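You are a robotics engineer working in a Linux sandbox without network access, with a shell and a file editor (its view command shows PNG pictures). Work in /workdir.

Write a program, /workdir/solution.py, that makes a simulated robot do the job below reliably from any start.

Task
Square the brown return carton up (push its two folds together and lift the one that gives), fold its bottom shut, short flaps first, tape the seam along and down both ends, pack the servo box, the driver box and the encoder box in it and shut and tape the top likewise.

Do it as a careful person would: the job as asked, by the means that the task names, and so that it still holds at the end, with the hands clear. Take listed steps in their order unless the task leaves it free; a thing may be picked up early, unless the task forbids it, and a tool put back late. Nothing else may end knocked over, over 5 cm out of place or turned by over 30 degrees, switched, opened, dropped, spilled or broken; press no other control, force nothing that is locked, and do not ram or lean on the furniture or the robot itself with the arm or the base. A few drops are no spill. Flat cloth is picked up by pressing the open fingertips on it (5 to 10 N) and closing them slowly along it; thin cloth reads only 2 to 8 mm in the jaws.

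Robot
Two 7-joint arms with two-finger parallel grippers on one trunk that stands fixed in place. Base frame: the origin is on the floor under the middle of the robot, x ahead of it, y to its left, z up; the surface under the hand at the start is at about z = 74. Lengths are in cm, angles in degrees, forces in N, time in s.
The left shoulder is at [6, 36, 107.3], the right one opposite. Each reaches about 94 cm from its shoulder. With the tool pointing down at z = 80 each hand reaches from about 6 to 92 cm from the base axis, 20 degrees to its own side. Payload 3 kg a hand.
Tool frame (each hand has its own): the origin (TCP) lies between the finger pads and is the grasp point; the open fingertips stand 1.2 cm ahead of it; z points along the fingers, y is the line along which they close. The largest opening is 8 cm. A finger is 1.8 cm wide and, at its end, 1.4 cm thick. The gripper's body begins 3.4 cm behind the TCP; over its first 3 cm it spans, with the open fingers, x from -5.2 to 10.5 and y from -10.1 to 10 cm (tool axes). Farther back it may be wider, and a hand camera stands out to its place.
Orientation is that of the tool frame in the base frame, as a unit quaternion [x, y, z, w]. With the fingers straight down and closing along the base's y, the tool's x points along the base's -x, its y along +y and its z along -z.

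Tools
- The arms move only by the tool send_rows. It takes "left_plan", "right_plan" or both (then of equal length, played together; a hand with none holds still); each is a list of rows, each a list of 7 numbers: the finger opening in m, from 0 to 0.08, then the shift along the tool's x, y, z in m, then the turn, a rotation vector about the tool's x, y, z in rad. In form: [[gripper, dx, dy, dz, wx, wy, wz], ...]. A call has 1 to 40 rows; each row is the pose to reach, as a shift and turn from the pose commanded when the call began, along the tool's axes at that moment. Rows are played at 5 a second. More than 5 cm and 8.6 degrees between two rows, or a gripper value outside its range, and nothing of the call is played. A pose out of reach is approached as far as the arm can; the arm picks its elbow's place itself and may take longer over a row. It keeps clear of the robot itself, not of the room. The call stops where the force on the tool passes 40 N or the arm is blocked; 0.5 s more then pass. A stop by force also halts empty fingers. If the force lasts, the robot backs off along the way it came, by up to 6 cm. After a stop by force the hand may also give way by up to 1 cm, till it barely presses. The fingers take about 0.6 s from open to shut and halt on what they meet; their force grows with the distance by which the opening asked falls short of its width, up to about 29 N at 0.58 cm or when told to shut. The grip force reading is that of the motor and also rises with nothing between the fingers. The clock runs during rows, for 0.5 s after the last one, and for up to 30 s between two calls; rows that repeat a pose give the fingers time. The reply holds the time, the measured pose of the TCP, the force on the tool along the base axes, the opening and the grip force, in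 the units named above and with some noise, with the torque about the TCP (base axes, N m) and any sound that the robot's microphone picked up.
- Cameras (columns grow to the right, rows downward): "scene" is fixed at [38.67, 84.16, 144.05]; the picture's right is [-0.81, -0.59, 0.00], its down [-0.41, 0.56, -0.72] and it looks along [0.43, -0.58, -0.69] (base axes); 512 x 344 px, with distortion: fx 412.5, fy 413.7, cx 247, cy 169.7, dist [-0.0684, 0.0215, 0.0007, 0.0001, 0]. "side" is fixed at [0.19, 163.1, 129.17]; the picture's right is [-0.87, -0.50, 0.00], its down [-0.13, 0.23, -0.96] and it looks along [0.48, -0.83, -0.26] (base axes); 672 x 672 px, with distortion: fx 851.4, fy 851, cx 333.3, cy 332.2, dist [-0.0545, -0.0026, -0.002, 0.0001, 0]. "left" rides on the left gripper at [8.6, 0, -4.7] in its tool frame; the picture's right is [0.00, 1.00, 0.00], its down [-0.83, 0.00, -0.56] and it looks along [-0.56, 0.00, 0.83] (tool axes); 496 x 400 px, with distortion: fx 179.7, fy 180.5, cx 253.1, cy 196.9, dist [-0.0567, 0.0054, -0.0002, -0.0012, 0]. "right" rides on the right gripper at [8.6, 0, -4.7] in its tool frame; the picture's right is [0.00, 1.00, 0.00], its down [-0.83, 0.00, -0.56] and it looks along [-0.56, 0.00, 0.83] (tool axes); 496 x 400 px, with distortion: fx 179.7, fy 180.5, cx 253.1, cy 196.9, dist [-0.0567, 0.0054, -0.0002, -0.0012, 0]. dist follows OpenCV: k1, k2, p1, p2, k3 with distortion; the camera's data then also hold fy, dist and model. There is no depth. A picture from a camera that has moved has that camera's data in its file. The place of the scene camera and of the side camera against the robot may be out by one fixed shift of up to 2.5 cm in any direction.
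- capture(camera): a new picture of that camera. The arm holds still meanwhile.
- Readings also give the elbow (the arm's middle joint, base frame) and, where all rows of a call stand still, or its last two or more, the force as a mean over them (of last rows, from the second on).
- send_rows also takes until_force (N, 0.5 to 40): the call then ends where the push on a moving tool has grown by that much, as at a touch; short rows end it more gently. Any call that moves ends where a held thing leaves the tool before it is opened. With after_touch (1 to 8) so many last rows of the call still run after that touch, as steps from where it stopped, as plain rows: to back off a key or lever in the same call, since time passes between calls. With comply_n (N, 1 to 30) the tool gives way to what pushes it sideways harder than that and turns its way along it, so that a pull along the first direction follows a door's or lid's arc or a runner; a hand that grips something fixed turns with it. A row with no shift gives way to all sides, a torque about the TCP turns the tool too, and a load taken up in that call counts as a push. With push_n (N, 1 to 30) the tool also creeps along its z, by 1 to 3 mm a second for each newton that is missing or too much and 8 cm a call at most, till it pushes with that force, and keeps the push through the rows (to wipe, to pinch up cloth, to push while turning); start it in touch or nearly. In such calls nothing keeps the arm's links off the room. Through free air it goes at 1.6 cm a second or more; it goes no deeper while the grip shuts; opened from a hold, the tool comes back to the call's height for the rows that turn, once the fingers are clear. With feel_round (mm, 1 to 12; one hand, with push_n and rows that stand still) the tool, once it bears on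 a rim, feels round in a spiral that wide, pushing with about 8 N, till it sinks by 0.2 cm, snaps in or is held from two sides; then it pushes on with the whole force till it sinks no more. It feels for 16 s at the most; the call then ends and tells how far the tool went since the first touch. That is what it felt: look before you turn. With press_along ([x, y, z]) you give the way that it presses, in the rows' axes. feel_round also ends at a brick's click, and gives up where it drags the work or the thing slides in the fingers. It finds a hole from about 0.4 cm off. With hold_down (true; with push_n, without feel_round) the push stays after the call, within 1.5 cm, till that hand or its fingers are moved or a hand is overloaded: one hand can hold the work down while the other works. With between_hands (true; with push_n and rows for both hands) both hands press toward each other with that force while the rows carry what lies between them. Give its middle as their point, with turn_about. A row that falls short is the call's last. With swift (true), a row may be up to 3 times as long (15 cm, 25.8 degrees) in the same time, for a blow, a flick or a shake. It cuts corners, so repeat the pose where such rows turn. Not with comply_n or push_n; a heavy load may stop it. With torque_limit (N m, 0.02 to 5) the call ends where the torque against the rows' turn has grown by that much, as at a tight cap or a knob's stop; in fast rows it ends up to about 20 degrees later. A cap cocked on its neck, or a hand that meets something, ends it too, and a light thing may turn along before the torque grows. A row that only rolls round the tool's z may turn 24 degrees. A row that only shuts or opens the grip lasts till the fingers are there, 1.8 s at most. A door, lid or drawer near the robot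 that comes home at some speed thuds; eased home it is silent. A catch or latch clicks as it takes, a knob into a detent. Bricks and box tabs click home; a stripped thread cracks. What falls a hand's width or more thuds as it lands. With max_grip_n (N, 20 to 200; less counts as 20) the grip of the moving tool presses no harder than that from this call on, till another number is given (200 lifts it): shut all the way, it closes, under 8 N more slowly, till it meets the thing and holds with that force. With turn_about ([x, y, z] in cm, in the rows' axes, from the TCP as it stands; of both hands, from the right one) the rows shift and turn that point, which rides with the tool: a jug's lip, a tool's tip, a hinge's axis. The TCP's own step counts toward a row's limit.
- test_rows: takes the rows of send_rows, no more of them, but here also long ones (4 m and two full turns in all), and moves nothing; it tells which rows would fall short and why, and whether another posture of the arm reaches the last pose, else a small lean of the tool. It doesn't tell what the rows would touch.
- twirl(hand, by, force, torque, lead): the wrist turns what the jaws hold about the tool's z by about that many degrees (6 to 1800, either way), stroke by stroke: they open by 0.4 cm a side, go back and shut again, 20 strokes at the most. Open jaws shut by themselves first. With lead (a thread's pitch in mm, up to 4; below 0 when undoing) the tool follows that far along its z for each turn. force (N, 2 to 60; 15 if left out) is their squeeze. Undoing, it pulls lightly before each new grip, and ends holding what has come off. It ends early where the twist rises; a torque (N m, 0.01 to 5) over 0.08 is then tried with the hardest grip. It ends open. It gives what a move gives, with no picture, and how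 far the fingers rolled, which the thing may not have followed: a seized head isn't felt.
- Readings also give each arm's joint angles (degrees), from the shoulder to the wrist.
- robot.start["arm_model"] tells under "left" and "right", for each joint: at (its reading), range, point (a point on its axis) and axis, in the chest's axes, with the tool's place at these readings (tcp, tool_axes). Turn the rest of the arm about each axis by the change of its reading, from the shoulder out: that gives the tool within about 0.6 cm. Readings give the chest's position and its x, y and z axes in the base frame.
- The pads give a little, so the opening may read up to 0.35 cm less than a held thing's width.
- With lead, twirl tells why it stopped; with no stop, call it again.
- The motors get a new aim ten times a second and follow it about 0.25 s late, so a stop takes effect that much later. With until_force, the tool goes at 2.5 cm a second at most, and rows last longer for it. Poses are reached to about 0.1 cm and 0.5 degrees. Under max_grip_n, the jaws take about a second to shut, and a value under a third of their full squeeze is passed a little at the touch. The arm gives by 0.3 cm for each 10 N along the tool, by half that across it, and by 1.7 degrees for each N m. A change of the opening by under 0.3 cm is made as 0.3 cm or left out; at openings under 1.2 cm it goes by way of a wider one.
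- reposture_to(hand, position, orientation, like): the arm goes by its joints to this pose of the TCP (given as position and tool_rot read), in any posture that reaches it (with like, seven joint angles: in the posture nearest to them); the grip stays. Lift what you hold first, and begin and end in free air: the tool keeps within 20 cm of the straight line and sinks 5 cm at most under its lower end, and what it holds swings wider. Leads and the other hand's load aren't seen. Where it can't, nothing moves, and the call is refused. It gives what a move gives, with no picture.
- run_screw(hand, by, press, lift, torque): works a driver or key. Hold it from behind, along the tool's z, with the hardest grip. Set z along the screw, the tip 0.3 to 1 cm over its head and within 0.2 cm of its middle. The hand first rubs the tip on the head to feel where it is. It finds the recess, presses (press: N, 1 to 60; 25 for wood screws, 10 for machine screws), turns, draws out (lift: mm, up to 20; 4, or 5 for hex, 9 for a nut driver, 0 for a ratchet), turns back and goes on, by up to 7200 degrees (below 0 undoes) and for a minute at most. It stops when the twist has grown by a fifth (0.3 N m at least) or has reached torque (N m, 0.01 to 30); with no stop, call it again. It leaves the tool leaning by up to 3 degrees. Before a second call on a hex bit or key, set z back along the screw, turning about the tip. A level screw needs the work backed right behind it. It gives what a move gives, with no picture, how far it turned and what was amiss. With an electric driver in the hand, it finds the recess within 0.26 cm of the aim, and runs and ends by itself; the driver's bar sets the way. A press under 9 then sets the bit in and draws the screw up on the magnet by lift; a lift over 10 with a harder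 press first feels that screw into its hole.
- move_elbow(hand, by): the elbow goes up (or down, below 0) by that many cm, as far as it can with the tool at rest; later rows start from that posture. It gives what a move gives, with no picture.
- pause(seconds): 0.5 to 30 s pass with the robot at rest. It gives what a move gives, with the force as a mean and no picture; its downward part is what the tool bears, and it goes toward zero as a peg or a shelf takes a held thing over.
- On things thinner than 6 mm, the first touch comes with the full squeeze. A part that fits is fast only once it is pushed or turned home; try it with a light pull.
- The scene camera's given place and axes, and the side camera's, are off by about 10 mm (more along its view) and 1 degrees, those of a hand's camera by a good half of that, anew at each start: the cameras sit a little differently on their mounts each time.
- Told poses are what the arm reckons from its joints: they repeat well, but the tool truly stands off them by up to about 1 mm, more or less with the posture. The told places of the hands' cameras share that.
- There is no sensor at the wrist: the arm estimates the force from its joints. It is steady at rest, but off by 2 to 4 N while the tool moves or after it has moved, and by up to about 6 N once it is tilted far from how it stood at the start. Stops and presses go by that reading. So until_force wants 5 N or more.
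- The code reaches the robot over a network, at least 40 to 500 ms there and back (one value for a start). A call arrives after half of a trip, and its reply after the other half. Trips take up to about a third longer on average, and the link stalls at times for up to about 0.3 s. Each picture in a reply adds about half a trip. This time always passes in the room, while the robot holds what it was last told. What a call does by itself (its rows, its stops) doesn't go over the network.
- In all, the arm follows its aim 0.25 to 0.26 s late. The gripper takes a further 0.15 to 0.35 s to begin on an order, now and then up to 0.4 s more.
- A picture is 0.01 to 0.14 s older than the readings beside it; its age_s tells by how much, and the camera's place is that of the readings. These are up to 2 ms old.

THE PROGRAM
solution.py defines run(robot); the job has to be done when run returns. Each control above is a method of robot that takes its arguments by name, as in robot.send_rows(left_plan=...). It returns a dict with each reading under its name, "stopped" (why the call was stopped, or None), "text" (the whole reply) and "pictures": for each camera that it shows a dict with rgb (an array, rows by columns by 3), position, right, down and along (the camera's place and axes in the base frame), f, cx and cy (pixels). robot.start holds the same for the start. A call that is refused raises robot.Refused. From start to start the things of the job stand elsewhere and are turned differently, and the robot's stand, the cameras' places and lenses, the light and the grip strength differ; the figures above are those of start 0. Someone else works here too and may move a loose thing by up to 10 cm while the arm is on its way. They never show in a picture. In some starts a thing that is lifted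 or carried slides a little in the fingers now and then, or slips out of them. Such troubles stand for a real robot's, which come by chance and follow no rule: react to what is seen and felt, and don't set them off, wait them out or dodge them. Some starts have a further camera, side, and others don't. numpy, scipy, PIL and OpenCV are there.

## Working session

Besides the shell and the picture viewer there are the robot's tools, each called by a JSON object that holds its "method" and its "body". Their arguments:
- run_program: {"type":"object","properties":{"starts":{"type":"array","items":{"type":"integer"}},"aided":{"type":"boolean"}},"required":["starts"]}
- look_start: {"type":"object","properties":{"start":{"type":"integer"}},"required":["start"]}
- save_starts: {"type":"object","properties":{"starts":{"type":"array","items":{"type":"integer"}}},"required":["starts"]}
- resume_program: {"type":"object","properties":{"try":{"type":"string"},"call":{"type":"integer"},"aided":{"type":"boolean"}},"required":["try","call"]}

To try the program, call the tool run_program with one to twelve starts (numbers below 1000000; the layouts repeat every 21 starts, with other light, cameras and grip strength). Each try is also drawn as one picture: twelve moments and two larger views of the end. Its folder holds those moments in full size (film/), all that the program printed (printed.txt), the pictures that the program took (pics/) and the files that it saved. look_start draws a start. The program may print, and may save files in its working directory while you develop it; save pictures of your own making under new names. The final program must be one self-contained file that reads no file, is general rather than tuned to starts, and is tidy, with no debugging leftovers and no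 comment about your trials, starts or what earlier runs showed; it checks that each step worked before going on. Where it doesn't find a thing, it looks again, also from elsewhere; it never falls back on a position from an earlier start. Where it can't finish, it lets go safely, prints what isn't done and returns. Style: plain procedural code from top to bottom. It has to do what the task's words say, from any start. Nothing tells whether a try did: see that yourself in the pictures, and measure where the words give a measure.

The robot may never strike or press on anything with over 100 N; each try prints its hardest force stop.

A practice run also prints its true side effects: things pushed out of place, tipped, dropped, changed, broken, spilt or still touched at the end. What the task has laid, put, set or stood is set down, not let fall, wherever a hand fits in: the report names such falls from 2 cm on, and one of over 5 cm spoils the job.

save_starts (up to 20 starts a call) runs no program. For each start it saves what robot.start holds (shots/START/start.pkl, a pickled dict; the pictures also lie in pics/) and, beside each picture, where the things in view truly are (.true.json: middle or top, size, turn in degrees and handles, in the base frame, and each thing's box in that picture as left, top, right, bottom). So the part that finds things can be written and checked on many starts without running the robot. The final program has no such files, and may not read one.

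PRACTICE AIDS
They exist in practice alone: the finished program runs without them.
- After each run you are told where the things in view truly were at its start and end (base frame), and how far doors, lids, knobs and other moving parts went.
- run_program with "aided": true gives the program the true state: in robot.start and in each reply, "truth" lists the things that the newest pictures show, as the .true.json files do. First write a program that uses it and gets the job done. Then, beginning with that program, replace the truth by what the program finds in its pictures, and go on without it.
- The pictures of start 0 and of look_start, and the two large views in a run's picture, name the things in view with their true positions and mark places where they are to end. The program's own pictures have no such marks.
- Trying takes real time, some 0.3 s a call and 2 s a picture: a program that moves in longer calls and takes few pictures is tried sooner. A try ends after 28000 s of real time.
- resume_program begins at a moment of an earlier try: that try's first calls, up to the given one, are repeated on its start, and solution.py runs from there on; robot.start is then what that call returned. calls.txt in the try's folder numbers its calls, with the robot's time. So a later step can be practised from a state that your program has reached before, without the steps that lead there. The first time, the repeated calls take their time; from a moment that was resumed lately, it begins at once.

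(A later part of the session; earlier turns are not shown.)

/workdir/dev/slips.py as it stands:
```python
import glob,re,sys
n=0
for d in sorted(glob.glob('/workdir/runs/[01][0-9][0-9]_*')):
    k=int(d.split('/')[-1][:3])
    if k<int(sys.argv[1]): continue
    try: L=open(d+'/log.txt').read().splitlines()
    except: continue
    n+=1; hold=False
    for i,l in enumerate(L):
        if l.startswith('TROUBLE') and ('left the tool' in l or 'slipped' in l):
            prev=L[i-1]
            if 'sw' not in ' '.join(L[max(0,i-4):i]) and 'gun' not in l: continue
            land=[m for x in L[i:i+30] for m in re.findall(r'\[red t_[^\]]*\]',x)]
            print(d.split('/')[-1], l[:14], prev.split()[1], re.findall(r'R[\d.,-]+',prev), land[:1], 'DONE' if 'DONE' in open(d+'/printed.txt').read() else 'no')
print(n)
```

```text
truly, parts that move: brown return carton right top flap turns from 90 (shut) to 0 (open) degrees: -0 at the start, -138.2 to 126.9 on the way, 90 at the end; brown return carton back top flap turns from 90 (shut) to 0 (open) degrees: 0 at the start, -106.6 to 90.3 on the way, 90.2 at the end; brown return carton right wall turns from 90 (shut) to 0 (open) degrees: 2 at the start, 2 to 131.7 on the way, 88.6 at the end; brown return carton back wall turns from 90 (shut) to 0 (open) degrees: 178 at the start, 48.3 to 178 on the way, 91.4 at the end; brown return carton left top flap turns from 90 (shut) to 0 (open) degrees: 0 at the start, -137.5 to 122.9 on the way, 90 at the end; brown return carton front top flap turns from 90 (shut) to 0 (open) degrees: 0 at the start, -95.9 to 90.3 on the way, 90.3 at the end; brown return carton right bottom flap turns from 90 (shut) to 0 (open) degrees: -0 at the start, -0 to 157.8 on the way, 89.7 at the end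; brown return carton back bottom flap turns from 90 (shut) to 0 (open) degrees: 0 at the start, 0 to 90.6 on the way, 90 at the end
DONE

start 252: the program ran to its end; ended at 1222 s after 437 calls; force stops 0; side effects: none; picture: runs/106_start252/film.png
truly, at the start (base frame, cm): brown return carton middle [72.8, 29.1, 74.2], turned -94.0 degrees; servo box middle [73.5, 58.7, 76.1], turned 101.0 degrees; brown return carton inside top [68.8, 29.3, 81.3], turned -94.0 degrees; driver box middle [85.3, 44.9, 75.5], turned 25.0 degrees; encoder box middle [79.0, -17.7, 75.7], turned -143.0 degrees; brown return carton back bottom flap middle [63.7, 15.7, 75.1], turned to 0.0 degrees (shut 90.0, open 0.0); brown return carton back wall middle [71.8, 15.1, 75.1], turned to 178.0 degrees (shut 90.0, open 0.0); brown return carton left bottom flap middle [65.3, 32.6, 74.8], turned to 0.0 degrees (shut 90.0, open 0.0); brown return carton front bottom flap middle [64.7, 29.6, 74.2], turned to 0.0 degrees (shut 90.0, open 0.0); brown return carton back top flap middle [79.9, 14.5, 75.1], turned to 0.0 degrees (shut 90.0, open 0.0); red tape gun middle [84.8, -1.1, 76.9], turned -6.0 degrees
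truly, at the end (base frame, cm): brown return carton middle [75.2, 20.8, 78.7], turned -93.0 degrees; servo box middle [68.7, 27.4, 76.8], turned -1.0 degrees; brown return carton inside top [68.1, 21.1, 74.8], turned -93.0 degrees; driver box middle [68.2, 15.1, 76.2], turned -3.0 degrees; encoder box middle [68.4, 20.4, 76.1], turned -2.0 degrees; brown return carton left top flap middle [68.4, 27.7, 82.9], turned to 90.0 degrees (shut 90.0, open 0.0); brown return carton left wall middle [68.5, 31.2, 78.7], turned to 89.5 degrees (shut 90.0, open 0.0); brown return carton back top flap middle [64.4, 21.2, 83.3], turned to 90.1 degrees (shut 90.0, open 0.0); brown return carton front top flap middle [71.7, 20.9, 83.3], turned to 90.3 degrees (shut 90.0, open 0.0); brown return carton back wall middle [60.9, 21.3, 78.7], turned to 90.5 degrees (shut 90.0, open 0.0); brown return carton left bottom flap middle [68.4, 27.7, 74.5], turned to 89.7 degrees (shut 90.0, open 0.0); brown return carton right top flap middle [67.7, 14.4, 82.9], turned to 90.0 degrees (shut 90.0, open 0.0); brown return carton back bottom flap middle [64.4, 21.2, 74.2], turned to 90.0 degrees (shut 90.0, open 0.0); brown return carton front bottom flap middle [71.7, 20.9, 74.2], turned to 90.0 degrees (shut 90.0, open 0.0)
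truly, parts that move: brown return carton back bottom flap turns from 90 (shut) to 0 (open) degrees: 0 at the start, 0 to 90.7 on the way, 90 at the end; brown return carton back wall turns from 90 (shut) to 0 (open) degrees: 178 at the start, 49.7 to 178 on the way, 90.5 at the end; brown return carton left bottom flap turns from 90 (shut) to 0 (open) degrees: 0 at the start, 0 to 158.5 on the way, 89.7 at the end; brown return carton front bottom flap turns from 90 (shut) to 0 (open) degrees: 0 at the start, 0 to 90.7 on the way, 90 at the end; brown return carton back top flap turns from 90 (shut) to 0 (open) degrees: 0 at the start, -104.4 to 90.2 on the way, 90.1 at the end; brown return carton left wall turns from 90 (shut) to 0 (open) degrees: 2 at the start, 2 to 130.3 on the way, 89.5 at the end; brown return carton left top flap turns from 90 (shut) to 0 (open) degrees: 0 at the start, -135.8 to 122.8 on the way, 90 at the end; brown return carton front top flap turns from 90 (shut) to 0 (open) degrees: 0 at the start, -94.4 to 90.3 on the way, 90.3 at the end
DONE

start 253: the program ran to its end; ended at 1146 s after 445 calls; force stops 0; side effects: none; picture: runs/106_start253/film.png
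truly, at the start (base frame, cm): brown return carton middle [70.4, 29.5, 74.2], turned -63.0 degrees; servo box middle [86.6, 49.8, 76.1], turned -163.0 degrees; brown return carton inside top [66.8, 27.7, 81.3], turned -63.0 degrees; driver box middle [71.5, 61.8, 75.5], turned -99.0 degrees; encoder box middle [79.6, -26.6, 75.7], turned -167.0 degrees; brown return carton left bottom flap middle [62.1, 28.6, 74.8], turned to 0.0 degrees (shut 90.0, open 0.0); brown return carton back bottom flap middle [69.5, 13.3, 75.1], turned to 0.0 degrees (shut 90.0, open 0.0); brown return carton front bottom flap middle [63.1, 25.8, 74.2], turned to 0.0 degrees (shut 90.0, open 0.0); brown return carton right bottom flap middle [71.2, 10.8, 74.4], turned to -0.0 degrees (shut 90.0, open 0.0); brown return carton left wall middle [69.0, 32.2, 74.8], turned to 2.0 degrees (shut 90.0, open 0.0); brown return carton back wall middle [76.7, 17.0, 75.1], turned to 178.0 degrees (shut 90.0, open 0.0); red tape gun middle [78.5, -5.7, 76.9], turned -2.0 degrees; brown return carton right wall middle [78.1, 14.3, 74.4], turned to 2.0 degrees (shut 90.0, open 0.0); brown return carton left top flap middle [75.9, 35.7, 74.8], turned to 0.0 degrees (shut 90.0, open 0.0); brown return carton front top flap middle [77.6, 33.2, 74.2], turned to 0.0 degrees (shut 90.0, open 0.0)
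truly, at the end (base frame, cm): servo box middle [68.9, 23.4, 76.8], turned 178.0 degrees; brown return carton inside top [68.2, 18.0, 74.8], turned -91.0 degrees; driver box middle [68.4, 11.7, 76.2], turned 178.0 degrees; encoder box middle [68.7, 16.9, 76.2], turned -1.0 degrees; brown return carton left top flap middle [68.4, 24.5, 82.9], turned to 89.9 degrees (shut 90.0, open 0.0); brown return carton left wall middle [68.4, 28.0, 78.7], turned to 88.4 degrees (shut 90.0, open 0.0); brown return carton back top flap middle [64.6, 17.8, 83.3], turned to 90.3 degrees (shut 90.0, open 0.0); brown return carton front top flap middle [71.8, 17.9, 83.3], turned to 90.1 degrees (shut 90.0, open 0.0); brown return carton back wall middle [61.0, 17.8, 78.7], turned to 91.6 degrees (shut 90.0, open 0.0); brown return carton left bottom flap middle [68.4, 24.5, 74.5], turned to 89.7 degrees (shut 90.0, open 0.0); red tape gun middle [78.8, -5.7, 76.9], turned -3.0 degrees; brown return carton right top flap middle [67.9, 11.2, 82.9], turned to 90.0 degrees (shut 90.0, open 0.0); brown return carton back bottom flap middle [64.6, 17.8, 74.2], turned to 90.0 degrees (shut 90.0, open 0.0); brown return carton right wall middle [67.9, 7.7, 78.7], turned to 88.4 degrees (shut 90.0, open 0.0); brown return carton front bottom flap middle [71.8, 17.9, 74.2], turned to 90.0 degrees (shut 90.0, open 0.0)
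truly, parts that move: brown return carton left bottom flap turns from 90 (shut) to 0 (open) degrees: 0 at the start, 0 to 164.1 on the way, 89.7 at the end; brown return carton back bottom flap turns from 90 (shut) to 0 (open) degrees: 0 at the start, 0 to 90.5 on the way, 90 at the end; brown return carton front bottom flap turns from 90 (shut) to 0 (open) degrees: 0 at the start, 0 to 90.7 on the way, 90 at the end; brown return carton right bottom flap turns from 90 (shut) to 0 (open) degrees: -0 at the start, -0 to 152.8 on the way, 89.7 at the end; brown return carton left wall turns from 90 (shut) to 0 (open) degrees: 2 at the start, 2 to 131.5 on the way, 88.4 at the end; brown return carton back wall turns from 90 (shut) to 0 (open) degrees: 178 at the start, 48.5 to 178 on the way, 91.6 at the end; brown return carton right wall turns from 90 (shut) to 0 (open) degrees: 2 at the start, 2 to 131.5 on the way, 88.4 at the end; brown return carton left top flap turns from 90 (shut) to 0 (open) degrees: 0 at the start, -138 to 122.9 on the way, 89.9 at the end
DONE

start 254: the program ran to its end; ended at 1111 s after 433 calls; force stops 0; side effects: none; picture: runs/106_start254/film.png
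truly, at the start (base frame, cm): servo box middle [74.1, 72.5, 76.1], turned 40.0 degrees; brown return carton inside top [70.3, 38.7, 81.3], turned -84.0 degrees; driver box middle [78.6, 60.9, 75.5], turned -18.0 degrees; encoder box middle [62.2, -16.1, 75.7], turned 139.0 degrees; brown return carton right bottom flap middle [68.3, 21.4, 74.4], turned to -0.0 degrees (shut 90.0, open 0.0); red tape gun middle [75.2, 2.4, 76.9], turned 2.0 degrees; brown return carton back bottom flap middle [67.6, 24.3, 75.1], turned to 0.0 degrees (shut 90.0, open 0.0); brown return carton left bottom flap middle [66.2, 41.3, 74.8], turned to 0.0 degrees (shut 90.0, open 0.0); brown return carton right wall middle [76.0, 22.2, 74.4], turned to 2.0 degrees (shut 90.0, open 0.0); brown return carton back wall middle [75.7, 25.2, 75.1], turned to 178.0 degrees (shut 90.0, open 0.0); brown return carton front bottom flap middle [66.1, 38.2, 74.2], turned to 0.0 degrees (shut 90.0, open 0.0)
truly, at the end (base frame, cm): brown return carton middle [70.7, 24.1, 78.7], turned -91.0 degrees; servo box middle [64.3, 30.8, 76.8], turned -1.0 degrees; brown return carton inside top [63.5, 24.3, 74.8], turned -91.0 degrees; driver box middle [63.9, 18.3, 76.2], turned 179.0 degrees; encoder box middle [64.0, 23.7, 76.2], turned -1.0 degrees; brown return carton left top flap middle [63.6, 31.0, 82.9], turned to 90.0 degrees (shut 90.0, open 0.0); brown return carton left wall middle [63.8, 34.6, 78.7], turned to 91.1 degrees (shut 90.0, open 0.0); brown return carton back top flap middle [59.9, 24.7, 83.3], turned to 90.1 degrees (shut 90.0, open 0.0); brown return carton front top flap middle [67.1, 24.2, 83.3], turned to 90.3 degrees (shut 90.0, open 0.0); brown return carton back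 wall middle [56.3, 24.7, 78.7], turned to 88.9 degrees (shut 90.0, open 0.0); brown return carton left bottom flap middle [63.6, 31.0, 74.5], turned to 89.7 degrees (shut 90.0, open 0.0); brown return carton right top flap middle [63.4, 17.8, 82.9], turned to 90.0 degrees (shut 90.0, open 0.0); brown return carton back bottom flap middle [59.9, 24.7, 74.2], turned to 90.0 degrees (shut 90.0, open 0.0); brown return carton front bottom flap middle [67.1, 24.2, 74.2], turned to 90.0 degrees (shut 90.0, open 0.0); brown return carton right wall middle [63.2, 14.2, 78.7], turned to 91.1 degrees (shut 90.0, open 0.0); brown return carton right bottom flap middle [63.4, 17.8, 74.5], turned to 89.7 degrees (shut 90.0, open 0.0)
truly, parts that move: brown return carton right bottom flap turns from 90 (shut) to 0 (open) degrees: -0 at the start, -0 to 157.1 on the way, 89.7 at the end; brown return carton back bottom flap turns from 90 (shut) to 0 (open) degrees: 0 at the start, 0 to 90.6 on the way, 90 at the end; brown return carton left bottom flap turns from 90 (shut) to 0 (open) degrees: 0 at the start, 0 to 156 on the way, 89.7 at the end; brown return carton right wall turns from 90 (shut) to 0 (open) degrees: 2 at the start, 2 to 131.6 on the way, 91.1 at the end; brown return carton back wall turns from 90 (shut) to 0 (open) degrees: 178 at the start, 48.4 to 178 on the way, 88.9 at the end; brown return carton front bottom flap turns from 90 (shut) to 0 (open) degrees: 0 at the start, 0 to 90.5 on the way, 90 at the end; brown return carton left wall turns from 90 (shut) to 0 (open) degrees: 2 at the start, 2 to 131.6 on the way, 91.1 at the end; brown return carton left top flap turns from 90 (shut) to 0 (open) degrees: 0 at the start, -136.3 to 122.8 on the way, 90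 at the end
DONE
```

```bash
cd /workdir; dev/sm 106; python dev/slips.py 106 2>&1 | tail -30
```

```text
106_start243 17 t=1221  slide 0.3 slides 4 grip 25.2
  E@5   found flat carton [71.58 27.43] -80 s0.82 err [ 0.06 -0.68] -0.3
  E@5   found flat carton [63.66 18.42] -88 s0.81 err [ 0.02 -0.69] -0.1
106_start244 17 t=1316  slide 0.3 slides 5 grip 26.3
  E@14   found inside driver box [67.7  8.4  3. ] s0.79 err [-0.02  0.11] 4.0
106_start245 17 t=1308 bot36 slide 0.2 slides 5 grip 39.5
  E@8   carton bottom [68.41 20.4 ] 112 sh-2 s0.36 [] err [-1.02 -0.47] -9.1 true [95, 95, 90, 90]
  S@12 309 pack:1028 L67.5, ng left the tool; the commanded pose is now the measured one
  T@12 call 309: 12 309 stopped in row 11 (left hand): the held thing left the tool; the commanded pose is now the meas
  T@13 call 371: 13 371 stopped in row 4 (left hand): the held thing left the tool; the commanded pose is now the measu
106_start246 17 t=1257  slide 2.0 slides 4 grip 42.0
  T@8 call 140: 8 140 stopped in row 2 (right hand): the held thing left the tool; the commanded pose is now the measu
106_start247 17 t=1302 bot16 slide 0.8 slides 4 grip 27.0
  T@8 call 161: 8 161 stopped in row 1 (right hand): the held thing left the tool; the commanded pose is now the measu
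  E@8   carton bottom [62.79 -0.05] 171 sh-1 s0.16 [102  80  44  42] err [ -1.29 -17.91] 80.7 true [97, 93, 43, 41]
  T@8 call 242: 8 242 stopped in row 3 (right hand): the held thing left the tool; the commanded pose is now the measu
106_start248 17 t=1262  slide 0.7 slides 4 grip 21.2
  T@16 call 351: 16 351 stopped in row 6 (right hand): the held thing left the tool; the commanded pose is now the meas
106_start249 17 t=1119  slide 0.3 slides 4 grip 24.5
106_start250 17 t=1162  slide 0.2 slides 4 grip 28.4
  T@13 call 290: 13 290 stopped in row 5 (left hand): the held thing left the tool; the commanded pose is now the measu
106_start251 17 t=1383 bot33 slide 0.2 slides 5 grip 33.3
  E@8   carton bottom [63.28 20.43] 110 sh-2 s0.33 [] err [-1.13 -0.41] -10.2 true [96, 95, 90, 90]
106_start252 17 t=1222  slide 0.3 slides 4 grip 38.2
  E@14   found inside driver box [ 67.9   9.9 179.4] s0.87 err [-0.06  0.92] 0.4
106_start253 17 t=1146  slide 0.4 slides 4 grip 25.3
106_start254 17 t=1111  slide 0.3 slides 4 grip 44.3
  E@5   found flat carton [63.87 18.35] -88 s0.79 err [-11.06 -13.79] -4.0
106_start246 TROUBLE 8 140  wait_with_gun:1481 ['R77.0,-9.5,83.5'] ['[red t_81.0,-10.8,76.9_y36_t0]'] DONE
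106_start247 TROUBLE 8 161  press_flaps:1512 ['R83.0,-22.4,83.5'] ['[red t_83.9,-18.3,76.9_y43_t0]'] DONE
106_start247 TROUBLE 8 242  tape_seam:1655 ['R80.9,-17.9,82.9'] ['[red t_87.3,-22.0,76.9_y20_t0]'] DONE
106_start248 TROUBLE 16 351 wait_with_gun:1483 ['R82.2,-20.5,83.5'] ['[red t_84.6,-16.6,76.9_y20_t0]'] DONE
12
```

```bash
cd /workdir; grep -n -A22 '^306 ' runs/106_start245/log.txt | cut -c1-220; grep -n -B3 -A8 '^371 ' runs/106_start245/log.txt | cut -c1-220; grep -n -B3 -A8 '^290 ' runs/106_start250/log.txt | cut -c1-220
```

```text
282:306 pick_up:862 L67.4,69.9,78.3 F-1,-1,1 o7.40 |   
283-307 shut_jaws:853 L67.4,69.9,78.3 F-1,-1,2 o5.14 | [servo_67.2,69.9,76.1_y-180_t0]  
284-   grip left 17.9
285-308 pack:1027 L67.3,69.9,79.3 F-2,-0,-2 o5.14 | [servo_67.1,69.9,77.1_y-180_t0]  
286-309 pack:1028 L67.5,62.8,93.3 F-1,2,1 o4.19 | lw=89 [servo_67.4,64.8,76.1_y161_t0] thud stopped in row 11 (left hand): the held thing left the tool; the commanded pose is now the measured one
287-TROUBLE 12 309 stopped in row 11 (left hand): the held thing left the tool; the commanded pose is now the measured one
288-310 shut_jaws:853 L67.5,62.8,93.3 F-0,1,1 o1.68 |   
289-   grip left 0.0
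290-311 rest:249 L58.0,45.9,106.0 F-1,-0,1 | ft=-52 lb=92  
291-312 rest:249 |   
292-313 carton_views:775 L57.0,28.2,104.1 F-2,2,-1 R56.6,1.4,104.1 F-1,-1,-0 q11,8,25 | bb=90 fb=90 rb=93  
293-   carton top [67.68 14.66] 89 sh-0 s0.73 [-70 -70 -46 -52] err [0.06 0.18] 0.1 true [-72, -72, -52, -52]
294-316 rest_both:255 L58.0,46.0,106.0 F-0,3,1 R58.0,-25.1,106.0 F-2,-0,-1 |   
295-317 survey:657 L59.0,46.0,107.0 F0,1,2 R58.8,-12.3,107.0 F0,0,0 | bb=90 rb=93  
296-320 survey:657 L62.4,63.0,105.6 F-1,1,-1 R63.0,1.7,105.2 F-1,-0,-1 | fb=90  
297-323 survey:657 L74.9,62.7,103.0 F0,0,0 R65.6,-11.8,102.1 F0,-0,-0 q2,32,26 |   
298-326 survey:657 L72.2,34.9,105.0 F-1,-0,1 R71.9,-16.7,102.5 F-1,-0,-0 q-18,28,38 | lw=89  
299-329 survey:657 L60.2,31.4,105.9 F-1,0,1 R62.0,-22.4,104.4 F0,-1,-2 q-28,0,40 | bb=90 rb=93  
300-332 survey:657 L59.5,36.0,102.5 F-2,-0,1 q33,-9,-33 R58.9,-1.9,102.9 F-1,-2,-1 q-2,8,33 |   
301-335 rest_both:255 L58.0,46.0,106.0 F-2,0,-1 q22,-3,-32 R57.9,-25.0,106.0 F-0,-1,-1 q-18,-3,30 |   
302-336 place_elbow:237 L58.0,46.0,106.0 F-1,1,0 R57.9,-24.9,106.0 F0,-1,-1 q-18,-3,30 |   
303-337 place_elbow:237 L58.0,46.0,106.0 F-2,1,0 R58.0,-25.0,106.0 F-1,-1,-0 |   
304-338 rest_both:255 |   
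333-369 shut_jaws:853 L67.3,58.3,77.1 F0,0,1 o4.50 |   
334-   grip left 17.6
335-370 pack:1027 L67.3,58.3,78.2 F-1,1,0 o4.50 | [drive_67.2,58.4,76.6_y-1_t0]  
336:371 pack:1028 L67.4,58.3,86.1 F-0,-1,2 o3.55 | [drive_67.3,58.4,75.5_y-1_t0]  stopped in row 4 (left hand): the held thing left the tool; the commanded pose is now the measured one
337-TROUBLE 13 371 stopped in row 4 (left hand): the held thing left the tool; the commanded pose is now the measured one
338-372 shut_jaws:853 L67.4,58.3,86.1 F0,0,1 o1.05 |   
339-   grip left 0.1
340-373 rest:249 L58.0,46.0,106.1 F1,-1,1 | ft=-52  
341-374 rest:249 |   
342-375 carton_views:775 L57.3,28.3,104.0 F-0,1,2 R56.8,1.5,104.0 F-1,-1,-1 | bb=90 fb=90 rb=93  
343-   carton top [67.87 14.56] 88 sh-0 s0.74 [-70 -70 -47 -51] err [0.15 0.06] 0.5 true [-72, -72, -52, -52]
344-378 rest_both:255 L58.1,46.0,105.9 F-0,2,0 R58.0,-25.1,106.1 F-0,-1,-1 |   
266-288 shut_jaws:853 L83.0,45.5,77.1 F1,-0,2 o4.50 |   
267-   grip left 16.3
268-289 pack:1027 L83.0,45.5,78.1 F-1,0,-3 o4.50 | [drive_83.1,45.7,76.5_y-131_t0]  
269:290 pack:1028 L83.1,45.5,89.9 F-2,-1,-0 o3.92 q-19,51,20 | [drive_83.3,45.8,75.5_y-131_t0]  stopped in row 5 (left hand): the held thing left the tool; the commanded pose is now the measured one
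270-TROUBLE 13 290 stopped in row 5 (left hand): the held thing left the tool; the commanded pose is now the measured one
271-291 shut_jaws:853 L83.1,45.6,89.8 F0,1,1 o0.43 q-19,51,20 |   
272-   grip left 0.0
273-292 rest:249 L58.0,45.9,105.9 F0,-1,1 | bt=-52  
274-293 rest:249 |   
275-294 carton_views:775 L52.2,28.2,104.1 F0,2,3 R52.1,1.2,104.0 F-0,0,-0 q11,2,27 | fb=90 rb=92  
276-   carton top [63.05 14.64] 90 sh1 s0.75 [-69 -70 -48 -52] err [0.03 0.19] -0.3 true [-71, -72, -51, -52]
277-297 rest_both:255 L58.1,46.0,105.9 F-1,-1,2 R58.0,-25.0,106.1 F-0,-1,-0 |   
```

View /workdir/runs/106_start245/film.png

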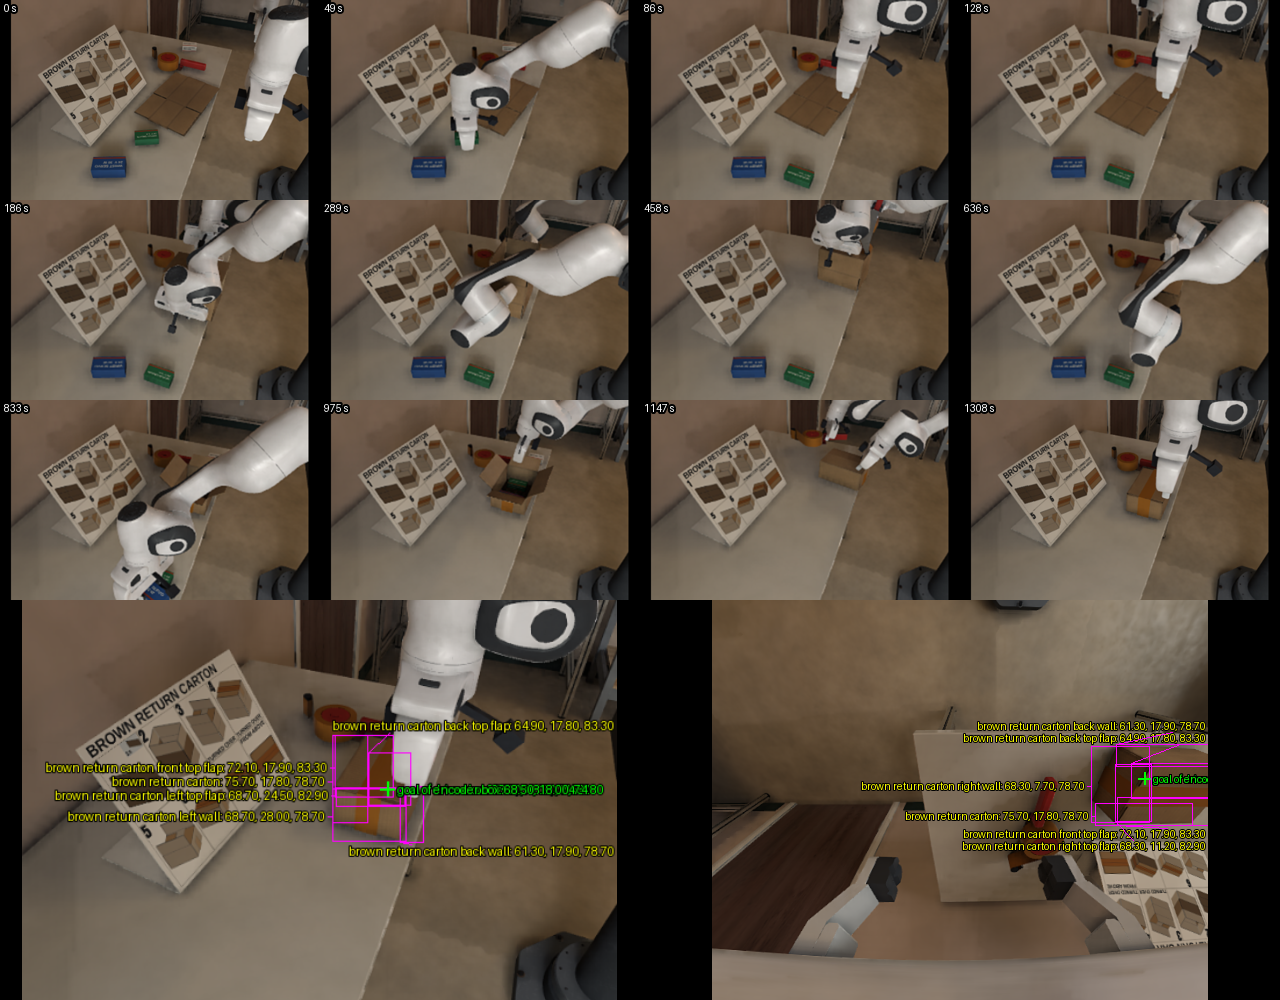

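```bash
cd /workdir; cat src/*.py > solution.py; cp solution.py dev/solution_v2.py; awk 'length>120' solution.py; grep -n -i -E 'truth|open\(|pickle|debug|trial|earlier' solution.py; python -m pyflakes solution.py 2>&1 | head; python - <<'EOF'
import ast
src=open('/workdir/solution.py').read(); t=ast.parse(src)
names={n.name for n in t.body if isinstance(n,ast.FunctionDef)}|{x.id for n in t.body if isinstance(n,ast.Assign) for g in n.targets for x in ast.walk(g) if isinstance(x,ast.Name)}
used={x.id for x in ast.walk(t) if isinstance(x,ast.Name) and isinstance(x.ctx,ast.Load)}
print('unused',names-used)
EOF
wc solution.py
```

```text
python3.13: No module named pyflakes
unused {'run'}
 1759 10679 82842 solution.py
```

{"method": "run_program", "body": {"starts": [1012,1013,1014,1015,1016,1017,1018,1019,1020,1021,1022,1023]}}

```text
start 1012: the program ran to its end; ended at 1290 s after 449 calls; force stops 0; side effects: none; picture: runs/107_start1012/film.png
truly, at the start (base frame, cm): brown return carton middle [66.5, 30.0, 74.2], turned -85.0 degrees; servo box middle [68.7, 54.3, 76.1], turned 173.0 degrees; brown return carton inside top [62.6, 29.7, 81.3], turned -85.0 degrees; driver box middle [85.1, 47.5, 75.5], turned 121.0 degrees; encoder box middle [73.4, -17.3, 75.7], turned -153.0 degrees; brown return carton left bottom flap middle [58.5, 32.3, 74.8], turned to 0.0 degrees (shut 90.0, open 0.0); brown return carton front bottom flap middle [58.4, 29.3, 74.2], turned to 0.0 degrees (shut 90.0, open 0.0); brown return carton right bottom flap middle [60.4, 12.4, 74.4], turned to -0.0 degrees (shut 90.0, open 0.0); brown return carton left wall middle [66.2, 33.0, 74.8], turned to 2.0 degrees (shut 90.0, open 0.0); brown return carton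 back bottom flap middle [59.8, 15.3, 75.1], turned to 0.0 degrees (shut 90.0, open 0.0)
truly, at the end (base frame, cm): brown return carton middle [70.4, 18.5, 78.7], turned -93.0 degrees; servo box middle [64.0, 25.3, 76.8], turned -2.0 degrees; brown return carton inside top [63.2, 18.8, 74.8], turned -93.0 degrees; driver box middle [63.4, 13.1, 76.2], turned -4.0 degrees; encoder box middle [63.6, 18.4, 76.1], turned 177.0 degrees; brown return carton left top flap middle [63.5, 25.5, 82.9], turned to 90.0 degrees (shut 90.0, open 0.0); brown return carton left wall middle [63.7, 29.1, 78.7], turned to 90.3 degrees (shut 90.0, open 0.0); brown return carton back top flap middle [59.6, 19.1, 83.3], turned to 90.3 degrees (shut 90.0, open 0.0); brown return carton front top flap middle [66.8, 18.7, 83.3], turned to 90.3 degrees (shut 90.0, open 0.0); brown return carton left bottom flap middle [63.5, 25.5, 74.5], turned to 89.7 degrees (shut 90.0, open 0.0); brown return carton back wall middle [56.1, 19.3, 78.7], turned to 89.7 degrees (shut 90.0, open 0.0); brown return carton right top flap middle [62.9, 12.3, 82.9], turned to 90.0 degrees (shut 90.0, open 0.0); brown return carton back bottom flap middle [59.6, 19.1, 74.2], turned to 90.0 degrees (shut 90.0, open 0.0); red tape gun middle [75.9, -3.1, 76.9], turned -4.0 degrees; brown return carton front bottom flap middle [66.8, 18.7, 74.2], turned to 90.0 degrees (shut 90.0, open 0.0); brown return carton right wall middle [62.7, 8.7, 78.7], turned to 90.3 degrees (shut 90.0, open 0.0)
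truly, parts that move: brown return carton left bottom flap turns from 90 (shut) to 0 (open) degrees: 0 at the start, 0 to 158.4 on the way, 89.7 at the end; brown return carton front bottom flap turns from 90 (shut) to 0 (open) degrees: 0 at the start, 0 to 90.7 on the way, 90 at the end; brown return carton right bottom flap turns from 90 (shut) to 0 (open) degrees: -0 at the start, -0 to 156.9 on the way, 89.7 at the end; brown return carton left wall turns from 90 (shut) to 0 (open) degrees: 2 at the start, 2 to 131.4 on the way, 90.3 at the end; brown return carton back bottom flap turns from 90 (shut) to 0 (open) degrees: 0 at the start, 0 to 90.7 on the way, 90 at the end; brown return carton left top flap turns from 90 (shut) to 0 (open) degrees: 0 at the start, -136.6 to 122.8 on the way, 90 at the end; brown return carton front top flap turns from 90 (shut) to 0 (open) degrees: 0 at the start, -97.5 to 90.4 on the way, 90.3 at the end; brown return carton back wall turns from 90 (shut) to 0 (open) degrees: 178 at the start, 48.6 to 178 on the way, 89.7 at the end
While moving the encoder box aside: the encoder box has been moved
The carton is packed and taped.

start 1013: the program ran to its end; ended at 1424 s after 532 calls; force stops 0; side effects: none; picture: runs/107_start1013/film.png
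truly, at the start (base frame, cm): servo box middle [66.8, 55.7, 76.1], turned 105.0 degrees; brown return carton inside top [62.5, 32.7, 81.3], turned -82.0 degrees; driver box middle [72.5, 69.2, 75.5], turned 136.0 degrees; encoder box middle [76.6, -14.9, 75.7], turned 79.0 degrees; brown return carton right bottom flap middle [61.1, 15.3, 74.4], turned to -0.0 degrees (shut 90.0, open 0.0); brown return carton back bottom flap middle [60.3, 18.3, 75.1], turned to 0.0 degrees (shut 90.0, open 0.0); red tape gun middle [72.0, 3.9, 76.9], turned 1.0 degrees; brown return carton right wall middle [68.7, 16.4, 74.4], turned to 2.0 degrees (shut 90.0, open 0.0); brown return carton back wall middle [68.3, 19.4, 75.1], turned to 178.0 degrees (shut 90.0, open 0.0); brown return carton front bottom flap middle [58.4, 32.1, 74.2], turned to 0.0 degrees (shut 90.0, open 0.0); brown return carton back top flap middle [76.4, 20.5, 75.1], turned to 0.0 degrees (shut 90.0, open 0.0)
truly, at the end (base frame, cm): brown return carton middle [70.7, 25.5, 78.7], turned -93.0 degrees; servo box middle [64.2, 32.1, 76.8], turned -7.0 degrees; brown return carton inside top [63.5, 25.9, 74.8], turned -93.0 degrees; driver box middle [63.7, 19.8, 76.2], turned -3.0 degrees; encoder box middle [63.8, 25.1, 76.2], turned 177.0 degrees; brown return carton left top flap middle [63.8, 32.5, 82.9], turned to 89.9 degrees (shut 90.0, open 0.0); brown return carton left wall middle [64.0, 36.1, 78.7], turned to 90.0 degrees (shut 90.0, open 0.0); brown return carton back top flap middle [59.9, 26.1, 83.3], turned to 90.3 degrees (shut 90.0, open 0.0); brown return carton front top flap middle [67.1, 25.7, 83.3], turned to 90.3 degrees (shut 90.0, open 0.0); brown return carton back wall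 middle [56.3, 26.3, 78.7], turned to 90.0 degrees (shut 90.0, open 0.0); brown return carton left bottom flap middle [63.8, 32.5, 74.5], turned to 89.7 degrees (shut 90.0, open 0.0); brown return carton right top flap middle [63.2, 19.3, 82.9], turned to 89.9 degrees (shut 90.0, open 0.0); brown return carton back bottom flap middle [59.9, 26.1, 74.2], turned to 90.0 degrees (shut 90.0, open 0.0); brown return carton front bottom flap middle [67.1, 25.7, 74.2], turned to 90.0 degrees (shut 90.0, open 0.0); brown return carton right wall middle [63.0, 15.8, 78.7], turned to 90.0 degrees (shut 90.0, open 0.0); brown return carton right bottom flap middle [63.2, 19.3, 74.5], turned to 89.7 degrees (shut 90.0, open 0.0)
truly, parts that move: brown return carton right bottom flap turns from 90 (shut) to 0 (open) degrees: -0 at the start, -0 to 156 on the way, 89.7 at the end; brown return carton back bottom flap turns from 90 (shut) to 0 (open) degrees: 0 at the start, 0 to 90.6 on the way, 90 at the end; brown return carton right wall turns from 90 (shut) to 0 (open) degrees: 2 at the start, 2 to 131.2 on the way, 90 at the end; brown return carton back wall turns from 90 (shut) to 0 (open) degrees: 178 at the start, 48.8 to 178 on the way, 90 at the end; brown return carton front bottom flap turns from 90 (shut) to 0 (open) degrees: 0 at the start, 0 to 90.6 on the way, 90 at the end; brown return carton back top flap turns from 90 (shut) to 0 (open) degrees: 0 at the start, -106 to 90.3 on the way, 90.3 at the end; brown return carton left bottom flap turns from 90 (shut) to 0 (open) degrees: 0 at the start, 0 to 157.6 on the way, 89.7 at the end; brown return carton left wall turns from 90 (shut) to 0 (open) degrees: 2 at the start, 2 to 131.2 on the way, 90 at the end
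While packing the servo box: the servo box has been moved
While packing the driver box: stopped in row 17 (left hand): the held thing left the tool; the commanded pose is now the measured one
While taping its top: stopped in row 4 (right hand): the held thing left the tool; the commanded pose is now the measured one
While taping its top: stopped in row 5 (right hand): the held thing left the tool; the commanded pose is now the measured one
The carton is packed and taped.

start 1014: the program ran to its end; ended at 1145 s after 446 calls; force stops 0; side effects: none; picture: runs/107_start1014/film.png
truly, at the start (base frame, cm): brown return carton middle [73.8, 34.0, 74.2], turned -99.0 degrees; servo box middle [65.6, 67.5, 76.1], turned 174.0 degrees; brown return carton inside top [69.9, 34.6, 81.3], turned -99.0 degrees; driver box middle [84.7, 67.3, 75.5], turned -116.0 degrees; encoder box middle [74.3, -18.6, 75.7], turned 60.0 degrees; brown return carton right bottom flap middle [63.5, 18.5, 74.4], turned to -0.0 degrees (shut 90.0, open 0.0); brown return carton back bottom flap middle [63.5, 21.5, 75.1], turned to 0.0 degrees (shut 90.0, open 0.0); brown return carton left bottom flap middle [66.6, 38.2, 74.8], turned to 0.0 degrees (shut 90.0, open 0.0); brown return carton front bottom flap middle [65.8, 35.3, 74.2], turned to 0.0 degrees (shut 90.0, open 0.0); brown return carton back wall middle [71.6, 20.2, 75.1], turned to 178.0 degrees (shut 90.0, open 0.0); brown return carton left wall middle [74.3, 37.0, 74.8], turned to 2.0 degrees (shut 90.0, open 0.0); red tape gun middle [82.2, -1.8, 76.9], turned 3.0 degrees; brown return carton back top flap middle [79.6, 18.9, 75.1], turned to 0.0 degrees (shut 90.0, open 0.0)
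truly, at the end (base frame, cm): brown return carton middle [75.6, 20.2, 78.7], turned -92.0 degrees; servo box middle [69.0, 26.6, 76.8], turned -1.0 degrees; brown return carton inside top [68.4, 20.4, 74.8], turned -92.0 degrees; driver box middle [68.6, 13.6, 76.2], turned 178.0 degrees; encoder box middle [68.8, 19.2, 76.2], turned 178.0 degrees; brown return carton left top flap middle [68.7, 26.9, 82.9], turned to 89.9 degrees (shut 90.0, open 0.0); brown return carton left wall middle [68.7, 30.4, 78.7], turned to 88.7 degrees (shut 90.0, open 0.0); brown return carton back top flap middle [64.8, 20.2, 83.3], turned to 90.3 degrees (shut 90.0, open 0.0); brown return carton front top flap middle [72.0, 20.3, 83.3], turned to 90.2 degrees (shut 90.0, open 0.0); brown return carton back wall middle [61.2, 20.3, 78.7], turned to 91.3 degrees (shut 90.0, open 0.0); brown return carton left bottom flap middle [68.7, 26.9, 74.5], turned to 89.7 degrees (shut 90.0, open 0.0); brown return carton right top flap middle [68.2, 13.6, 82.9], turned to 90.0 degrees (shut 90.0, open 0.0); brown return carton back bottom flap middle [64.8, 20.2, 74.2], turned to 90.0 degrees (shut 90.0, open 0.0); brown return carton front bottom flap middle [72.0, 20.3, 74.2], turned to 90.0 degrees (shut 90.0, open 0.0)
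truly, parts that move: brown return carton right bottom flap turns from 90 (shut) to 0 (open) degrees: -0 at the start, -0 to 155.7 on the way, 89.7 at the end; brown return carton back bottom flap turns from 90 (shut) to 0 (open) degrees: 0 at the start, 0 to 90.5 on the way, 90 at the end; brown return carton left bottom flap turns from 90 (shut) to 0 (open) degrees: 0 at the start, 0 to 158.8 on the way, 89.7 at the end; brown return carton front bottom flap turns from 90 (shut) to 0 (open) degrees: 0 at the start, 0 to 90.6 on the way, 90 at the end; brown return carton back wall turns from 90 (shut) to 0 (open) degrees: 178 at the start, 49.6 to 178 on the way, 91.3 at the end; brown return carton left wall turns from 90 (shut) to 0 (open) degrees: 2 at the start, 2 to 130.4 on the way, 88.7 at the end; brown return carton back top flap turns from 90 (shut) to 0 (open) degrees: 0 at the start, -107.1 to 90.3 on the way, 90.3 at the end; brown return carton left top flap turns from 90 (shut) to 0 (open) degrees: 0 at the start, -139.1 to 122.9 on the way, 89.9 at the end
The carton is packed and taped.

start 1015: the program ran to its end; ended at 1227 s after 454 calls; force stops 0; side effects: none; picture: runs/107_start1015/film.png
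truly, at the start (base frame, cm): brown return carton middle [73.1, 33.3, 74.2], turned -113.0 degrees; servo box middle [63.8, 52.3, 76.1], turned 94.0 degrees; brown return carton inside top [69.5, 34.8, 81.3], turned -113.0 degrees; driver box middle [79.0, 62.4, 75.5], turned 155.0 degrees; encoder box middle [80.3, -22.4, 75.7], turned -132.0 degrees; red tape gun middle [72.2, -3.6, 76.9], turned -1.0 degrees; brown return carton right bottom flap middle [59.3, 20.7, 74.4], turned to -0.0 degrees (shut 90.0, open 0.0); brown return carton right wall middle [66.4, 17.6, 74.4], turned to 2.0 degrees (shut 90.0, open 0.0); brown return carton back bottom flap middle [60.2, 23.6, 75.1], turned to 0.0 degrees (shut 90.0, open 0.0); brown return carton back wall middle [67.6, 20.4, 75.1], turned to 178.0 degrees (shut 90.0, open 0.0); brown return carton right top flap middle [73.6, 14.6, 74.4], turned to -0.0 degrees (shut 90.0, open 0.0); brown return carton back top flap middle [75.1, 17.2, 75.1], turned to 0.0 degrees (shut 90.0, open 0.0)
truly, at the end (base frame, cm): brown return carton middle [70.7, 18.2, 78.7], turned -91.0 degrees; servo box middle [64.2, 24.9, 76.8], turned -1.0 degrees; brown return carton inside top [63.6, 18.4, 74.8], turned -91.0 degrees; driver box middle [63.9, 12.4, 76.2], turned -1.0 degrees; encoder box middle [64.2, 17.8, 76.1], turned -2.0 degrees; brown return carton left top flap middle [63.7, 25.0, 82.9], turned to 89.9 degrees (shut 90.0, open 0.0); brown return carton left wall middle [63.8, 28.6, 78.7], turned to 90.2 degrees (shut 90.0, open 0.0); brown return carton back top flap middle [59.9, 18.6, 83.3], turned to 90.3 degrees (shut 90.0, open 0.0); brown return carton front top flap middle [67.2, 18.3, 83.3], turned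 to 90.3 degrees (shut 90.0, open 0.0); brown return carton left bottom flap middle [63.7, 25.0, 74.5], turned to 89.7 degrees (shut 90.0, open 0.0); brown return carton back wall middle [56.4, 18.6, 78.7], turned to 89.8 degrees (shut 90.0, open 0.0); red tape gun middle [72.4, -3.6, 76.9], turned 0.0 degrees; brown return carton right top flap middle [63.4, 11.8, 82.9], turned to 89.9 degrees (shut 90.0, open 0.0); brown return carton back bottom flap middle [59.9, 18.6, 74.2], turned to 90.0 degrees (shut 90.0, open 0.0); brown return carton front bottom flap middle [67.2, 18.3, 74.2], turned to 90.0 degrees (shut 90.0, open 0.0); brown return carton right wall middle [63.3, 8.2, 78.7], turned to 90.2 degrees (shut 90.0, open 0.0)
truly, parts that move: brown return carton right bottom flap turns from 90 (shut) to 0 (open) degrees: -0 at the start, -0 to 153.3 on the way, 89.7 at the end; brown return carton right wall turns from 90 (shut) to 0 (open) degrees: 2 at the start, 2 to 131.5 on the way, 90.2 at the end; brown return carton back bottom flap turns from 90 (shut) to 0 (open) degrees: 0 at the start, 0 to 90.6 on the way, 90 at the end; brown return carton back wall turns from 90 (shut) to 0 (open) degrees: 178 at the start, 48.5 to 178 on the way, 89.8 at the end; brown return carton right top flap turns from 90 (shut) to 0 (open) degrees: -0 at the start, -139.4 to 125.2 on the way, 89.9 at the end; brown return carton back top flap turns from 90 (shut) to 0 (open) degrees: 0 at the start, -104.1 to 90.3 on the way, 90.3 at the end; brown return carton left bottom flap turns from 90 (shut) to 0 (open) degrees: 0 at the start, 0 to 160.9 on the way, 89.7 at the end; brown return carton front bottom flap turns from 90 (shut) to 0 (open) degrees: 0 at the start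, 0 to 90.5 on the way, 90 at the end
The carton is packed and taped.

start 1016: the program ran to its end; ended at 1257 s after 436 calls; force stops 0; side effects: none; picture: runs/107_start1016/film.png
truly, at the start (base frame, cm): brown return carton middle [73.6, 28.4, 74.2], turned -85.0 degrees; servo box middle [75.4, 51.1, 76.1], turned -178.0 degrees; brown return carton inside top [69.6, 28.1, 81.3], turned -85.0 degrees; driver box middle [82.7, 69.5, 75.5], turned -10.0 degrees; encoder box middle [69.9, -24.6, 75.7], turned -20.0 degrees; red tape gun middle [77.8, -3.0, 76.9], turned -13.0 degrees; brown return carton back bottom flap middle [66.6, 13.8, 75.1], turned to 0.0 degrees (shut 90.0, open 0.0); brown return carton back wall middle [74.7, 14.4, 75.1], turned to 178.0 degrees (shut 90.0, open 0.0); brown return carton back top flap middle [82.8, 15.1, 75.1], turned to 0.0 degrees (shut 90.0, open 0.0); brown return carton front bottom flap middle [65.5, 27.7, 74.2], turned to 0.0 degrees (shut 90.0, open 0.0); brown return carton left bottom flap middle [65.6, 30.8, 74.8], turned to 0.0 degrees (shut 90.0, open 0.0); brown return carton left wall middle [73.4, 31.4, 74.8], turned to 2.0 degrees (shut 90.0, open 0.0); brown return carton front top flap middle [81.7, 29.0, 74.2], turned to 0.0 degrees (shut 90.0, open 0.0)
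truly, at the end (base frame, cm): brown return carton middle [75.4, 18.5, 78.7], turned -93.0 degrees; servo box middle [68.7, 25.2, 76.8], turned -2.0 degrees; brown return carton inside top [68.2, 18.9, 74.8], turned -93.0 degrees; driver box middle [68.0, 12.7, 76.2], turned 177.0 degrees; encoder box middle [68.6, 18.0, 76.2], turned 177.0 degrees; brown return carton left top flap middle [68.6, 25.4, 82.9], turned to 89.9 degrees (shut 90.0, open 0.0); brown return carton left wall middle [68.7, 29.0, 78.7], turned to 89.7 degrees (shut 90.0, open 0.0); brown return carton back top flap middle [64.6, 19.0, 83.3], turned to 90.2 degrees (shut 90.0, open 0.0); brown return carton front top flap middle [71.8, 18.7, 83.3], turned to 90.2 degrees (shut 90.0, open 0.0); brown return carton back wall middle [61.0, 19.2, 78.7], turned to 90.3 degrees (shut 90.0, open 0.0); brown return carton left bottom flap middle [68.6, 25.4, 74.5], turned to 89.7 degrees (shut 90.0, open 0.0); brown return carton right top flap middle [67.8, 12.2, 82.9], turned to 89.9 degrees (shut 90.0, open 0.0); brown return carton back bottom flap middle [64.6, 19.0, 74.2], turned to 90.0 degrees (shut 90.0, open 0.0); red tape gun middle [77.9, -2.9, 76.9], turned -13.0 degrees; brown return carton front bottom flap middle [71.8, 18.7, 74.2], turned to 90.0 degrees (shut 90.0, open 0.0); brown return carton right wall middle [67.6, 8.7, 78.7], turned to 89.7 degrees (shut 90.0, open 0.0)
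truly, parts that move: brown return carton back bottom flap turns from 90 (shut) to 0 (open) degrees: 0 at the start, 0 to 90.6 on the way, 90 at the end; brown return carton back wall turns from 90 (shut) to 0 (open) degrees: 178 at the start, 49 to 178 on the way, 90.3 at the end; brown return carton back top flap turns from 90 (shut) to 0 (open) degrees: 0 at the start, -106.5 to 90.2 on the way, 90.2 at the end; brown return carton front bottom flap turns from 90 (shut) to 0 (open) degrees: 0 at the start, 0 to 90.6 on the way, 90 at the end; brown return carton left bottom flap turns from 90 (shut) to 0 (open) degrees: 0 at the start, 0 to 158.6 on the way, 89.7 at the end; brown return carton left wall turns from 90 (shut) to 0 (open) degrees: 2 at the start, 2 to 131 on the way, 89.7 at the end; brown return carton front top flap turns from 90 (shut) to 0 (open) degrees: 0 at the start, -97.1 to 90.2 on the way, 90.2 at the end; brown return carton left top flap turns from 90 (shut) to 0 (open) degrees: 0 at the start, -137 to 122.8 on the way, 89.9 at the end
The carton is packed and taped.

start 1017: the program ran to its end; ended at 1210 s after 424 calls; force stops 0; side effects: none; picture: runs/107_start1017/film.png
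truly, at the start (base frame, cm): brown return carton middle [70.8, 41.8, 74.2], turned -88.0 degrees; servo box middle [69.0, 61.1, 76.1], turned -105.0 degrees; brown return carton inside top [66.8, 41.6, 81.3], turned -88.0 degrees; driver box middle [69.5, 71.5, 75.5], turned 174.0 degrees; encoder box middle [67.8, -16.4, 75.7], turned -87.0 degrees; brown return carton right bottom flap middle [63.7, 24.5, 74.4], turned to -0.0 degrees (shut 90.0, open 0.0); brown return carton back bottom flap middle [63.2, 27.5, 75.1], turned to 0.0 degrees (shut 90.0, open 0.0); red tape gun middle [72.3, 4.1, 76.9], turned -10.0 degrees; brown return carton right wall middle [71.4, 24.8, 74.4], turned to 2.0 degrees (shut 90.0, open 0.0); brown return carton back wall middle [71.3, 27.8, 75.1], turned to 178.0 degrees (shut 90.0, open 0.0)
truly, at the end (base frame, cm): brown return carton middle [70.7, 25.5, 78.7], turned -93.0 degrees; servo box middle [64.2, 32.3, 76.8], turned 177.0 degrees; brown return carton inside top [63.5, 25.9, 74.8], turned -93.0 degrees; driver box middle [63.7, 19.7, 76.2], turned -3.0 degrees; encoder box middle [64.2, 25.1, 76.2], turned -3.0 degrees; brown return carton left top flap middle [63.8, 32.6, 82.9], turned to 90.0 degrees (shut 90.0, open 0.0); brown return carton left wall middle [64.0, 36.1, 78.7], turned to 90.3 degrees (shut 90.0, open 0.0); brown return carton back top flap middle [59.9, 26.2, 83.3], turned to 90.3 degrees (shut 90.0, open 0.0); brown return carton front top flap middle [67.1, 25.7, 83.3], turned to 90.3 degrees (shut 90.0, open 0.0); brown return carton back wall middle [56.3, 26.4, 78.7], turned to 89.7 degrees (shut 90.0, open 0.0); brown return carton left bottom flap middle [63.8, 32.6, 74.5], turned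 to 89.7 degrees (shut 90.0, open 0.0); brown return carton right top flap middle [63.2, 19.4, 82.9], turned to 90.0 degrees (shut 90.0, open 0.0); brown return carton back bottom flap middle [59.9, 26.2, 74.2], turned to 90.0 degrees (shut 90.0, open 0.0); brown return carton front bottom flap middle [67.1, 25.7, 74.2], turned to 90.0 degrees (shut 90.0, open 0.0); brown return carton right wall middle [62.9, 15.8, 78.7], turned to 90.3 degrees (shut 90.0, open 0.0); brown return carton right bottom flap middle [63.2, 19.4, 74.5], turned to 89.7 degrees (shut 90.0, open 0.0)
truly, parts that move: brown return carton right bottom flap turns from 90 (shut) to 0 (open) degrees: -0 at the start, -0 to 157 on the way, 89.7 at the end; brown return carton back bottom flap turns from 90 (shut) to 0 (open) degrees: 0 at the start, 0 to 90.7 on the way, 90 at the end; brown return carton right wall turns from 90 (shut) to 0 (open) degrees: 2 at the start, 2 to 131.2 on the way, 90.3 at the end; brown return carton back wall turns from 90 (shut) to 0 (open) degrees: 178 at the start, 48.8 to 178 on the way, 89.7 at the end; brown return carton left bottom flap turns from 90 (shut) to 0 (open) degrees: 0 at the start, 0 to 160.4 on the way, 89.7 at the end; brown return carton front bottom flap turns from 90 (shut) to 0 (open) degrees: 0 at the start, 0 to 90.6 on the way, 90 at the end; brown return carton left wall turns from 90 (shut) to 0 (open) degrees: 2 at the start, 2 to 131.2 on the way, 90.3 at the end; brown return carton left top flap turns from 90 (shut) to 0 (open) degrees: 0 at the start, -134.4 to 122.8 on the way, 90 at the end
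The carton is packed and taped.

start 1018: the program ran to its end; ended at 1158 s after 440 calls; force stops 0; side effects: none; picture: runs/107_start1018/film.png
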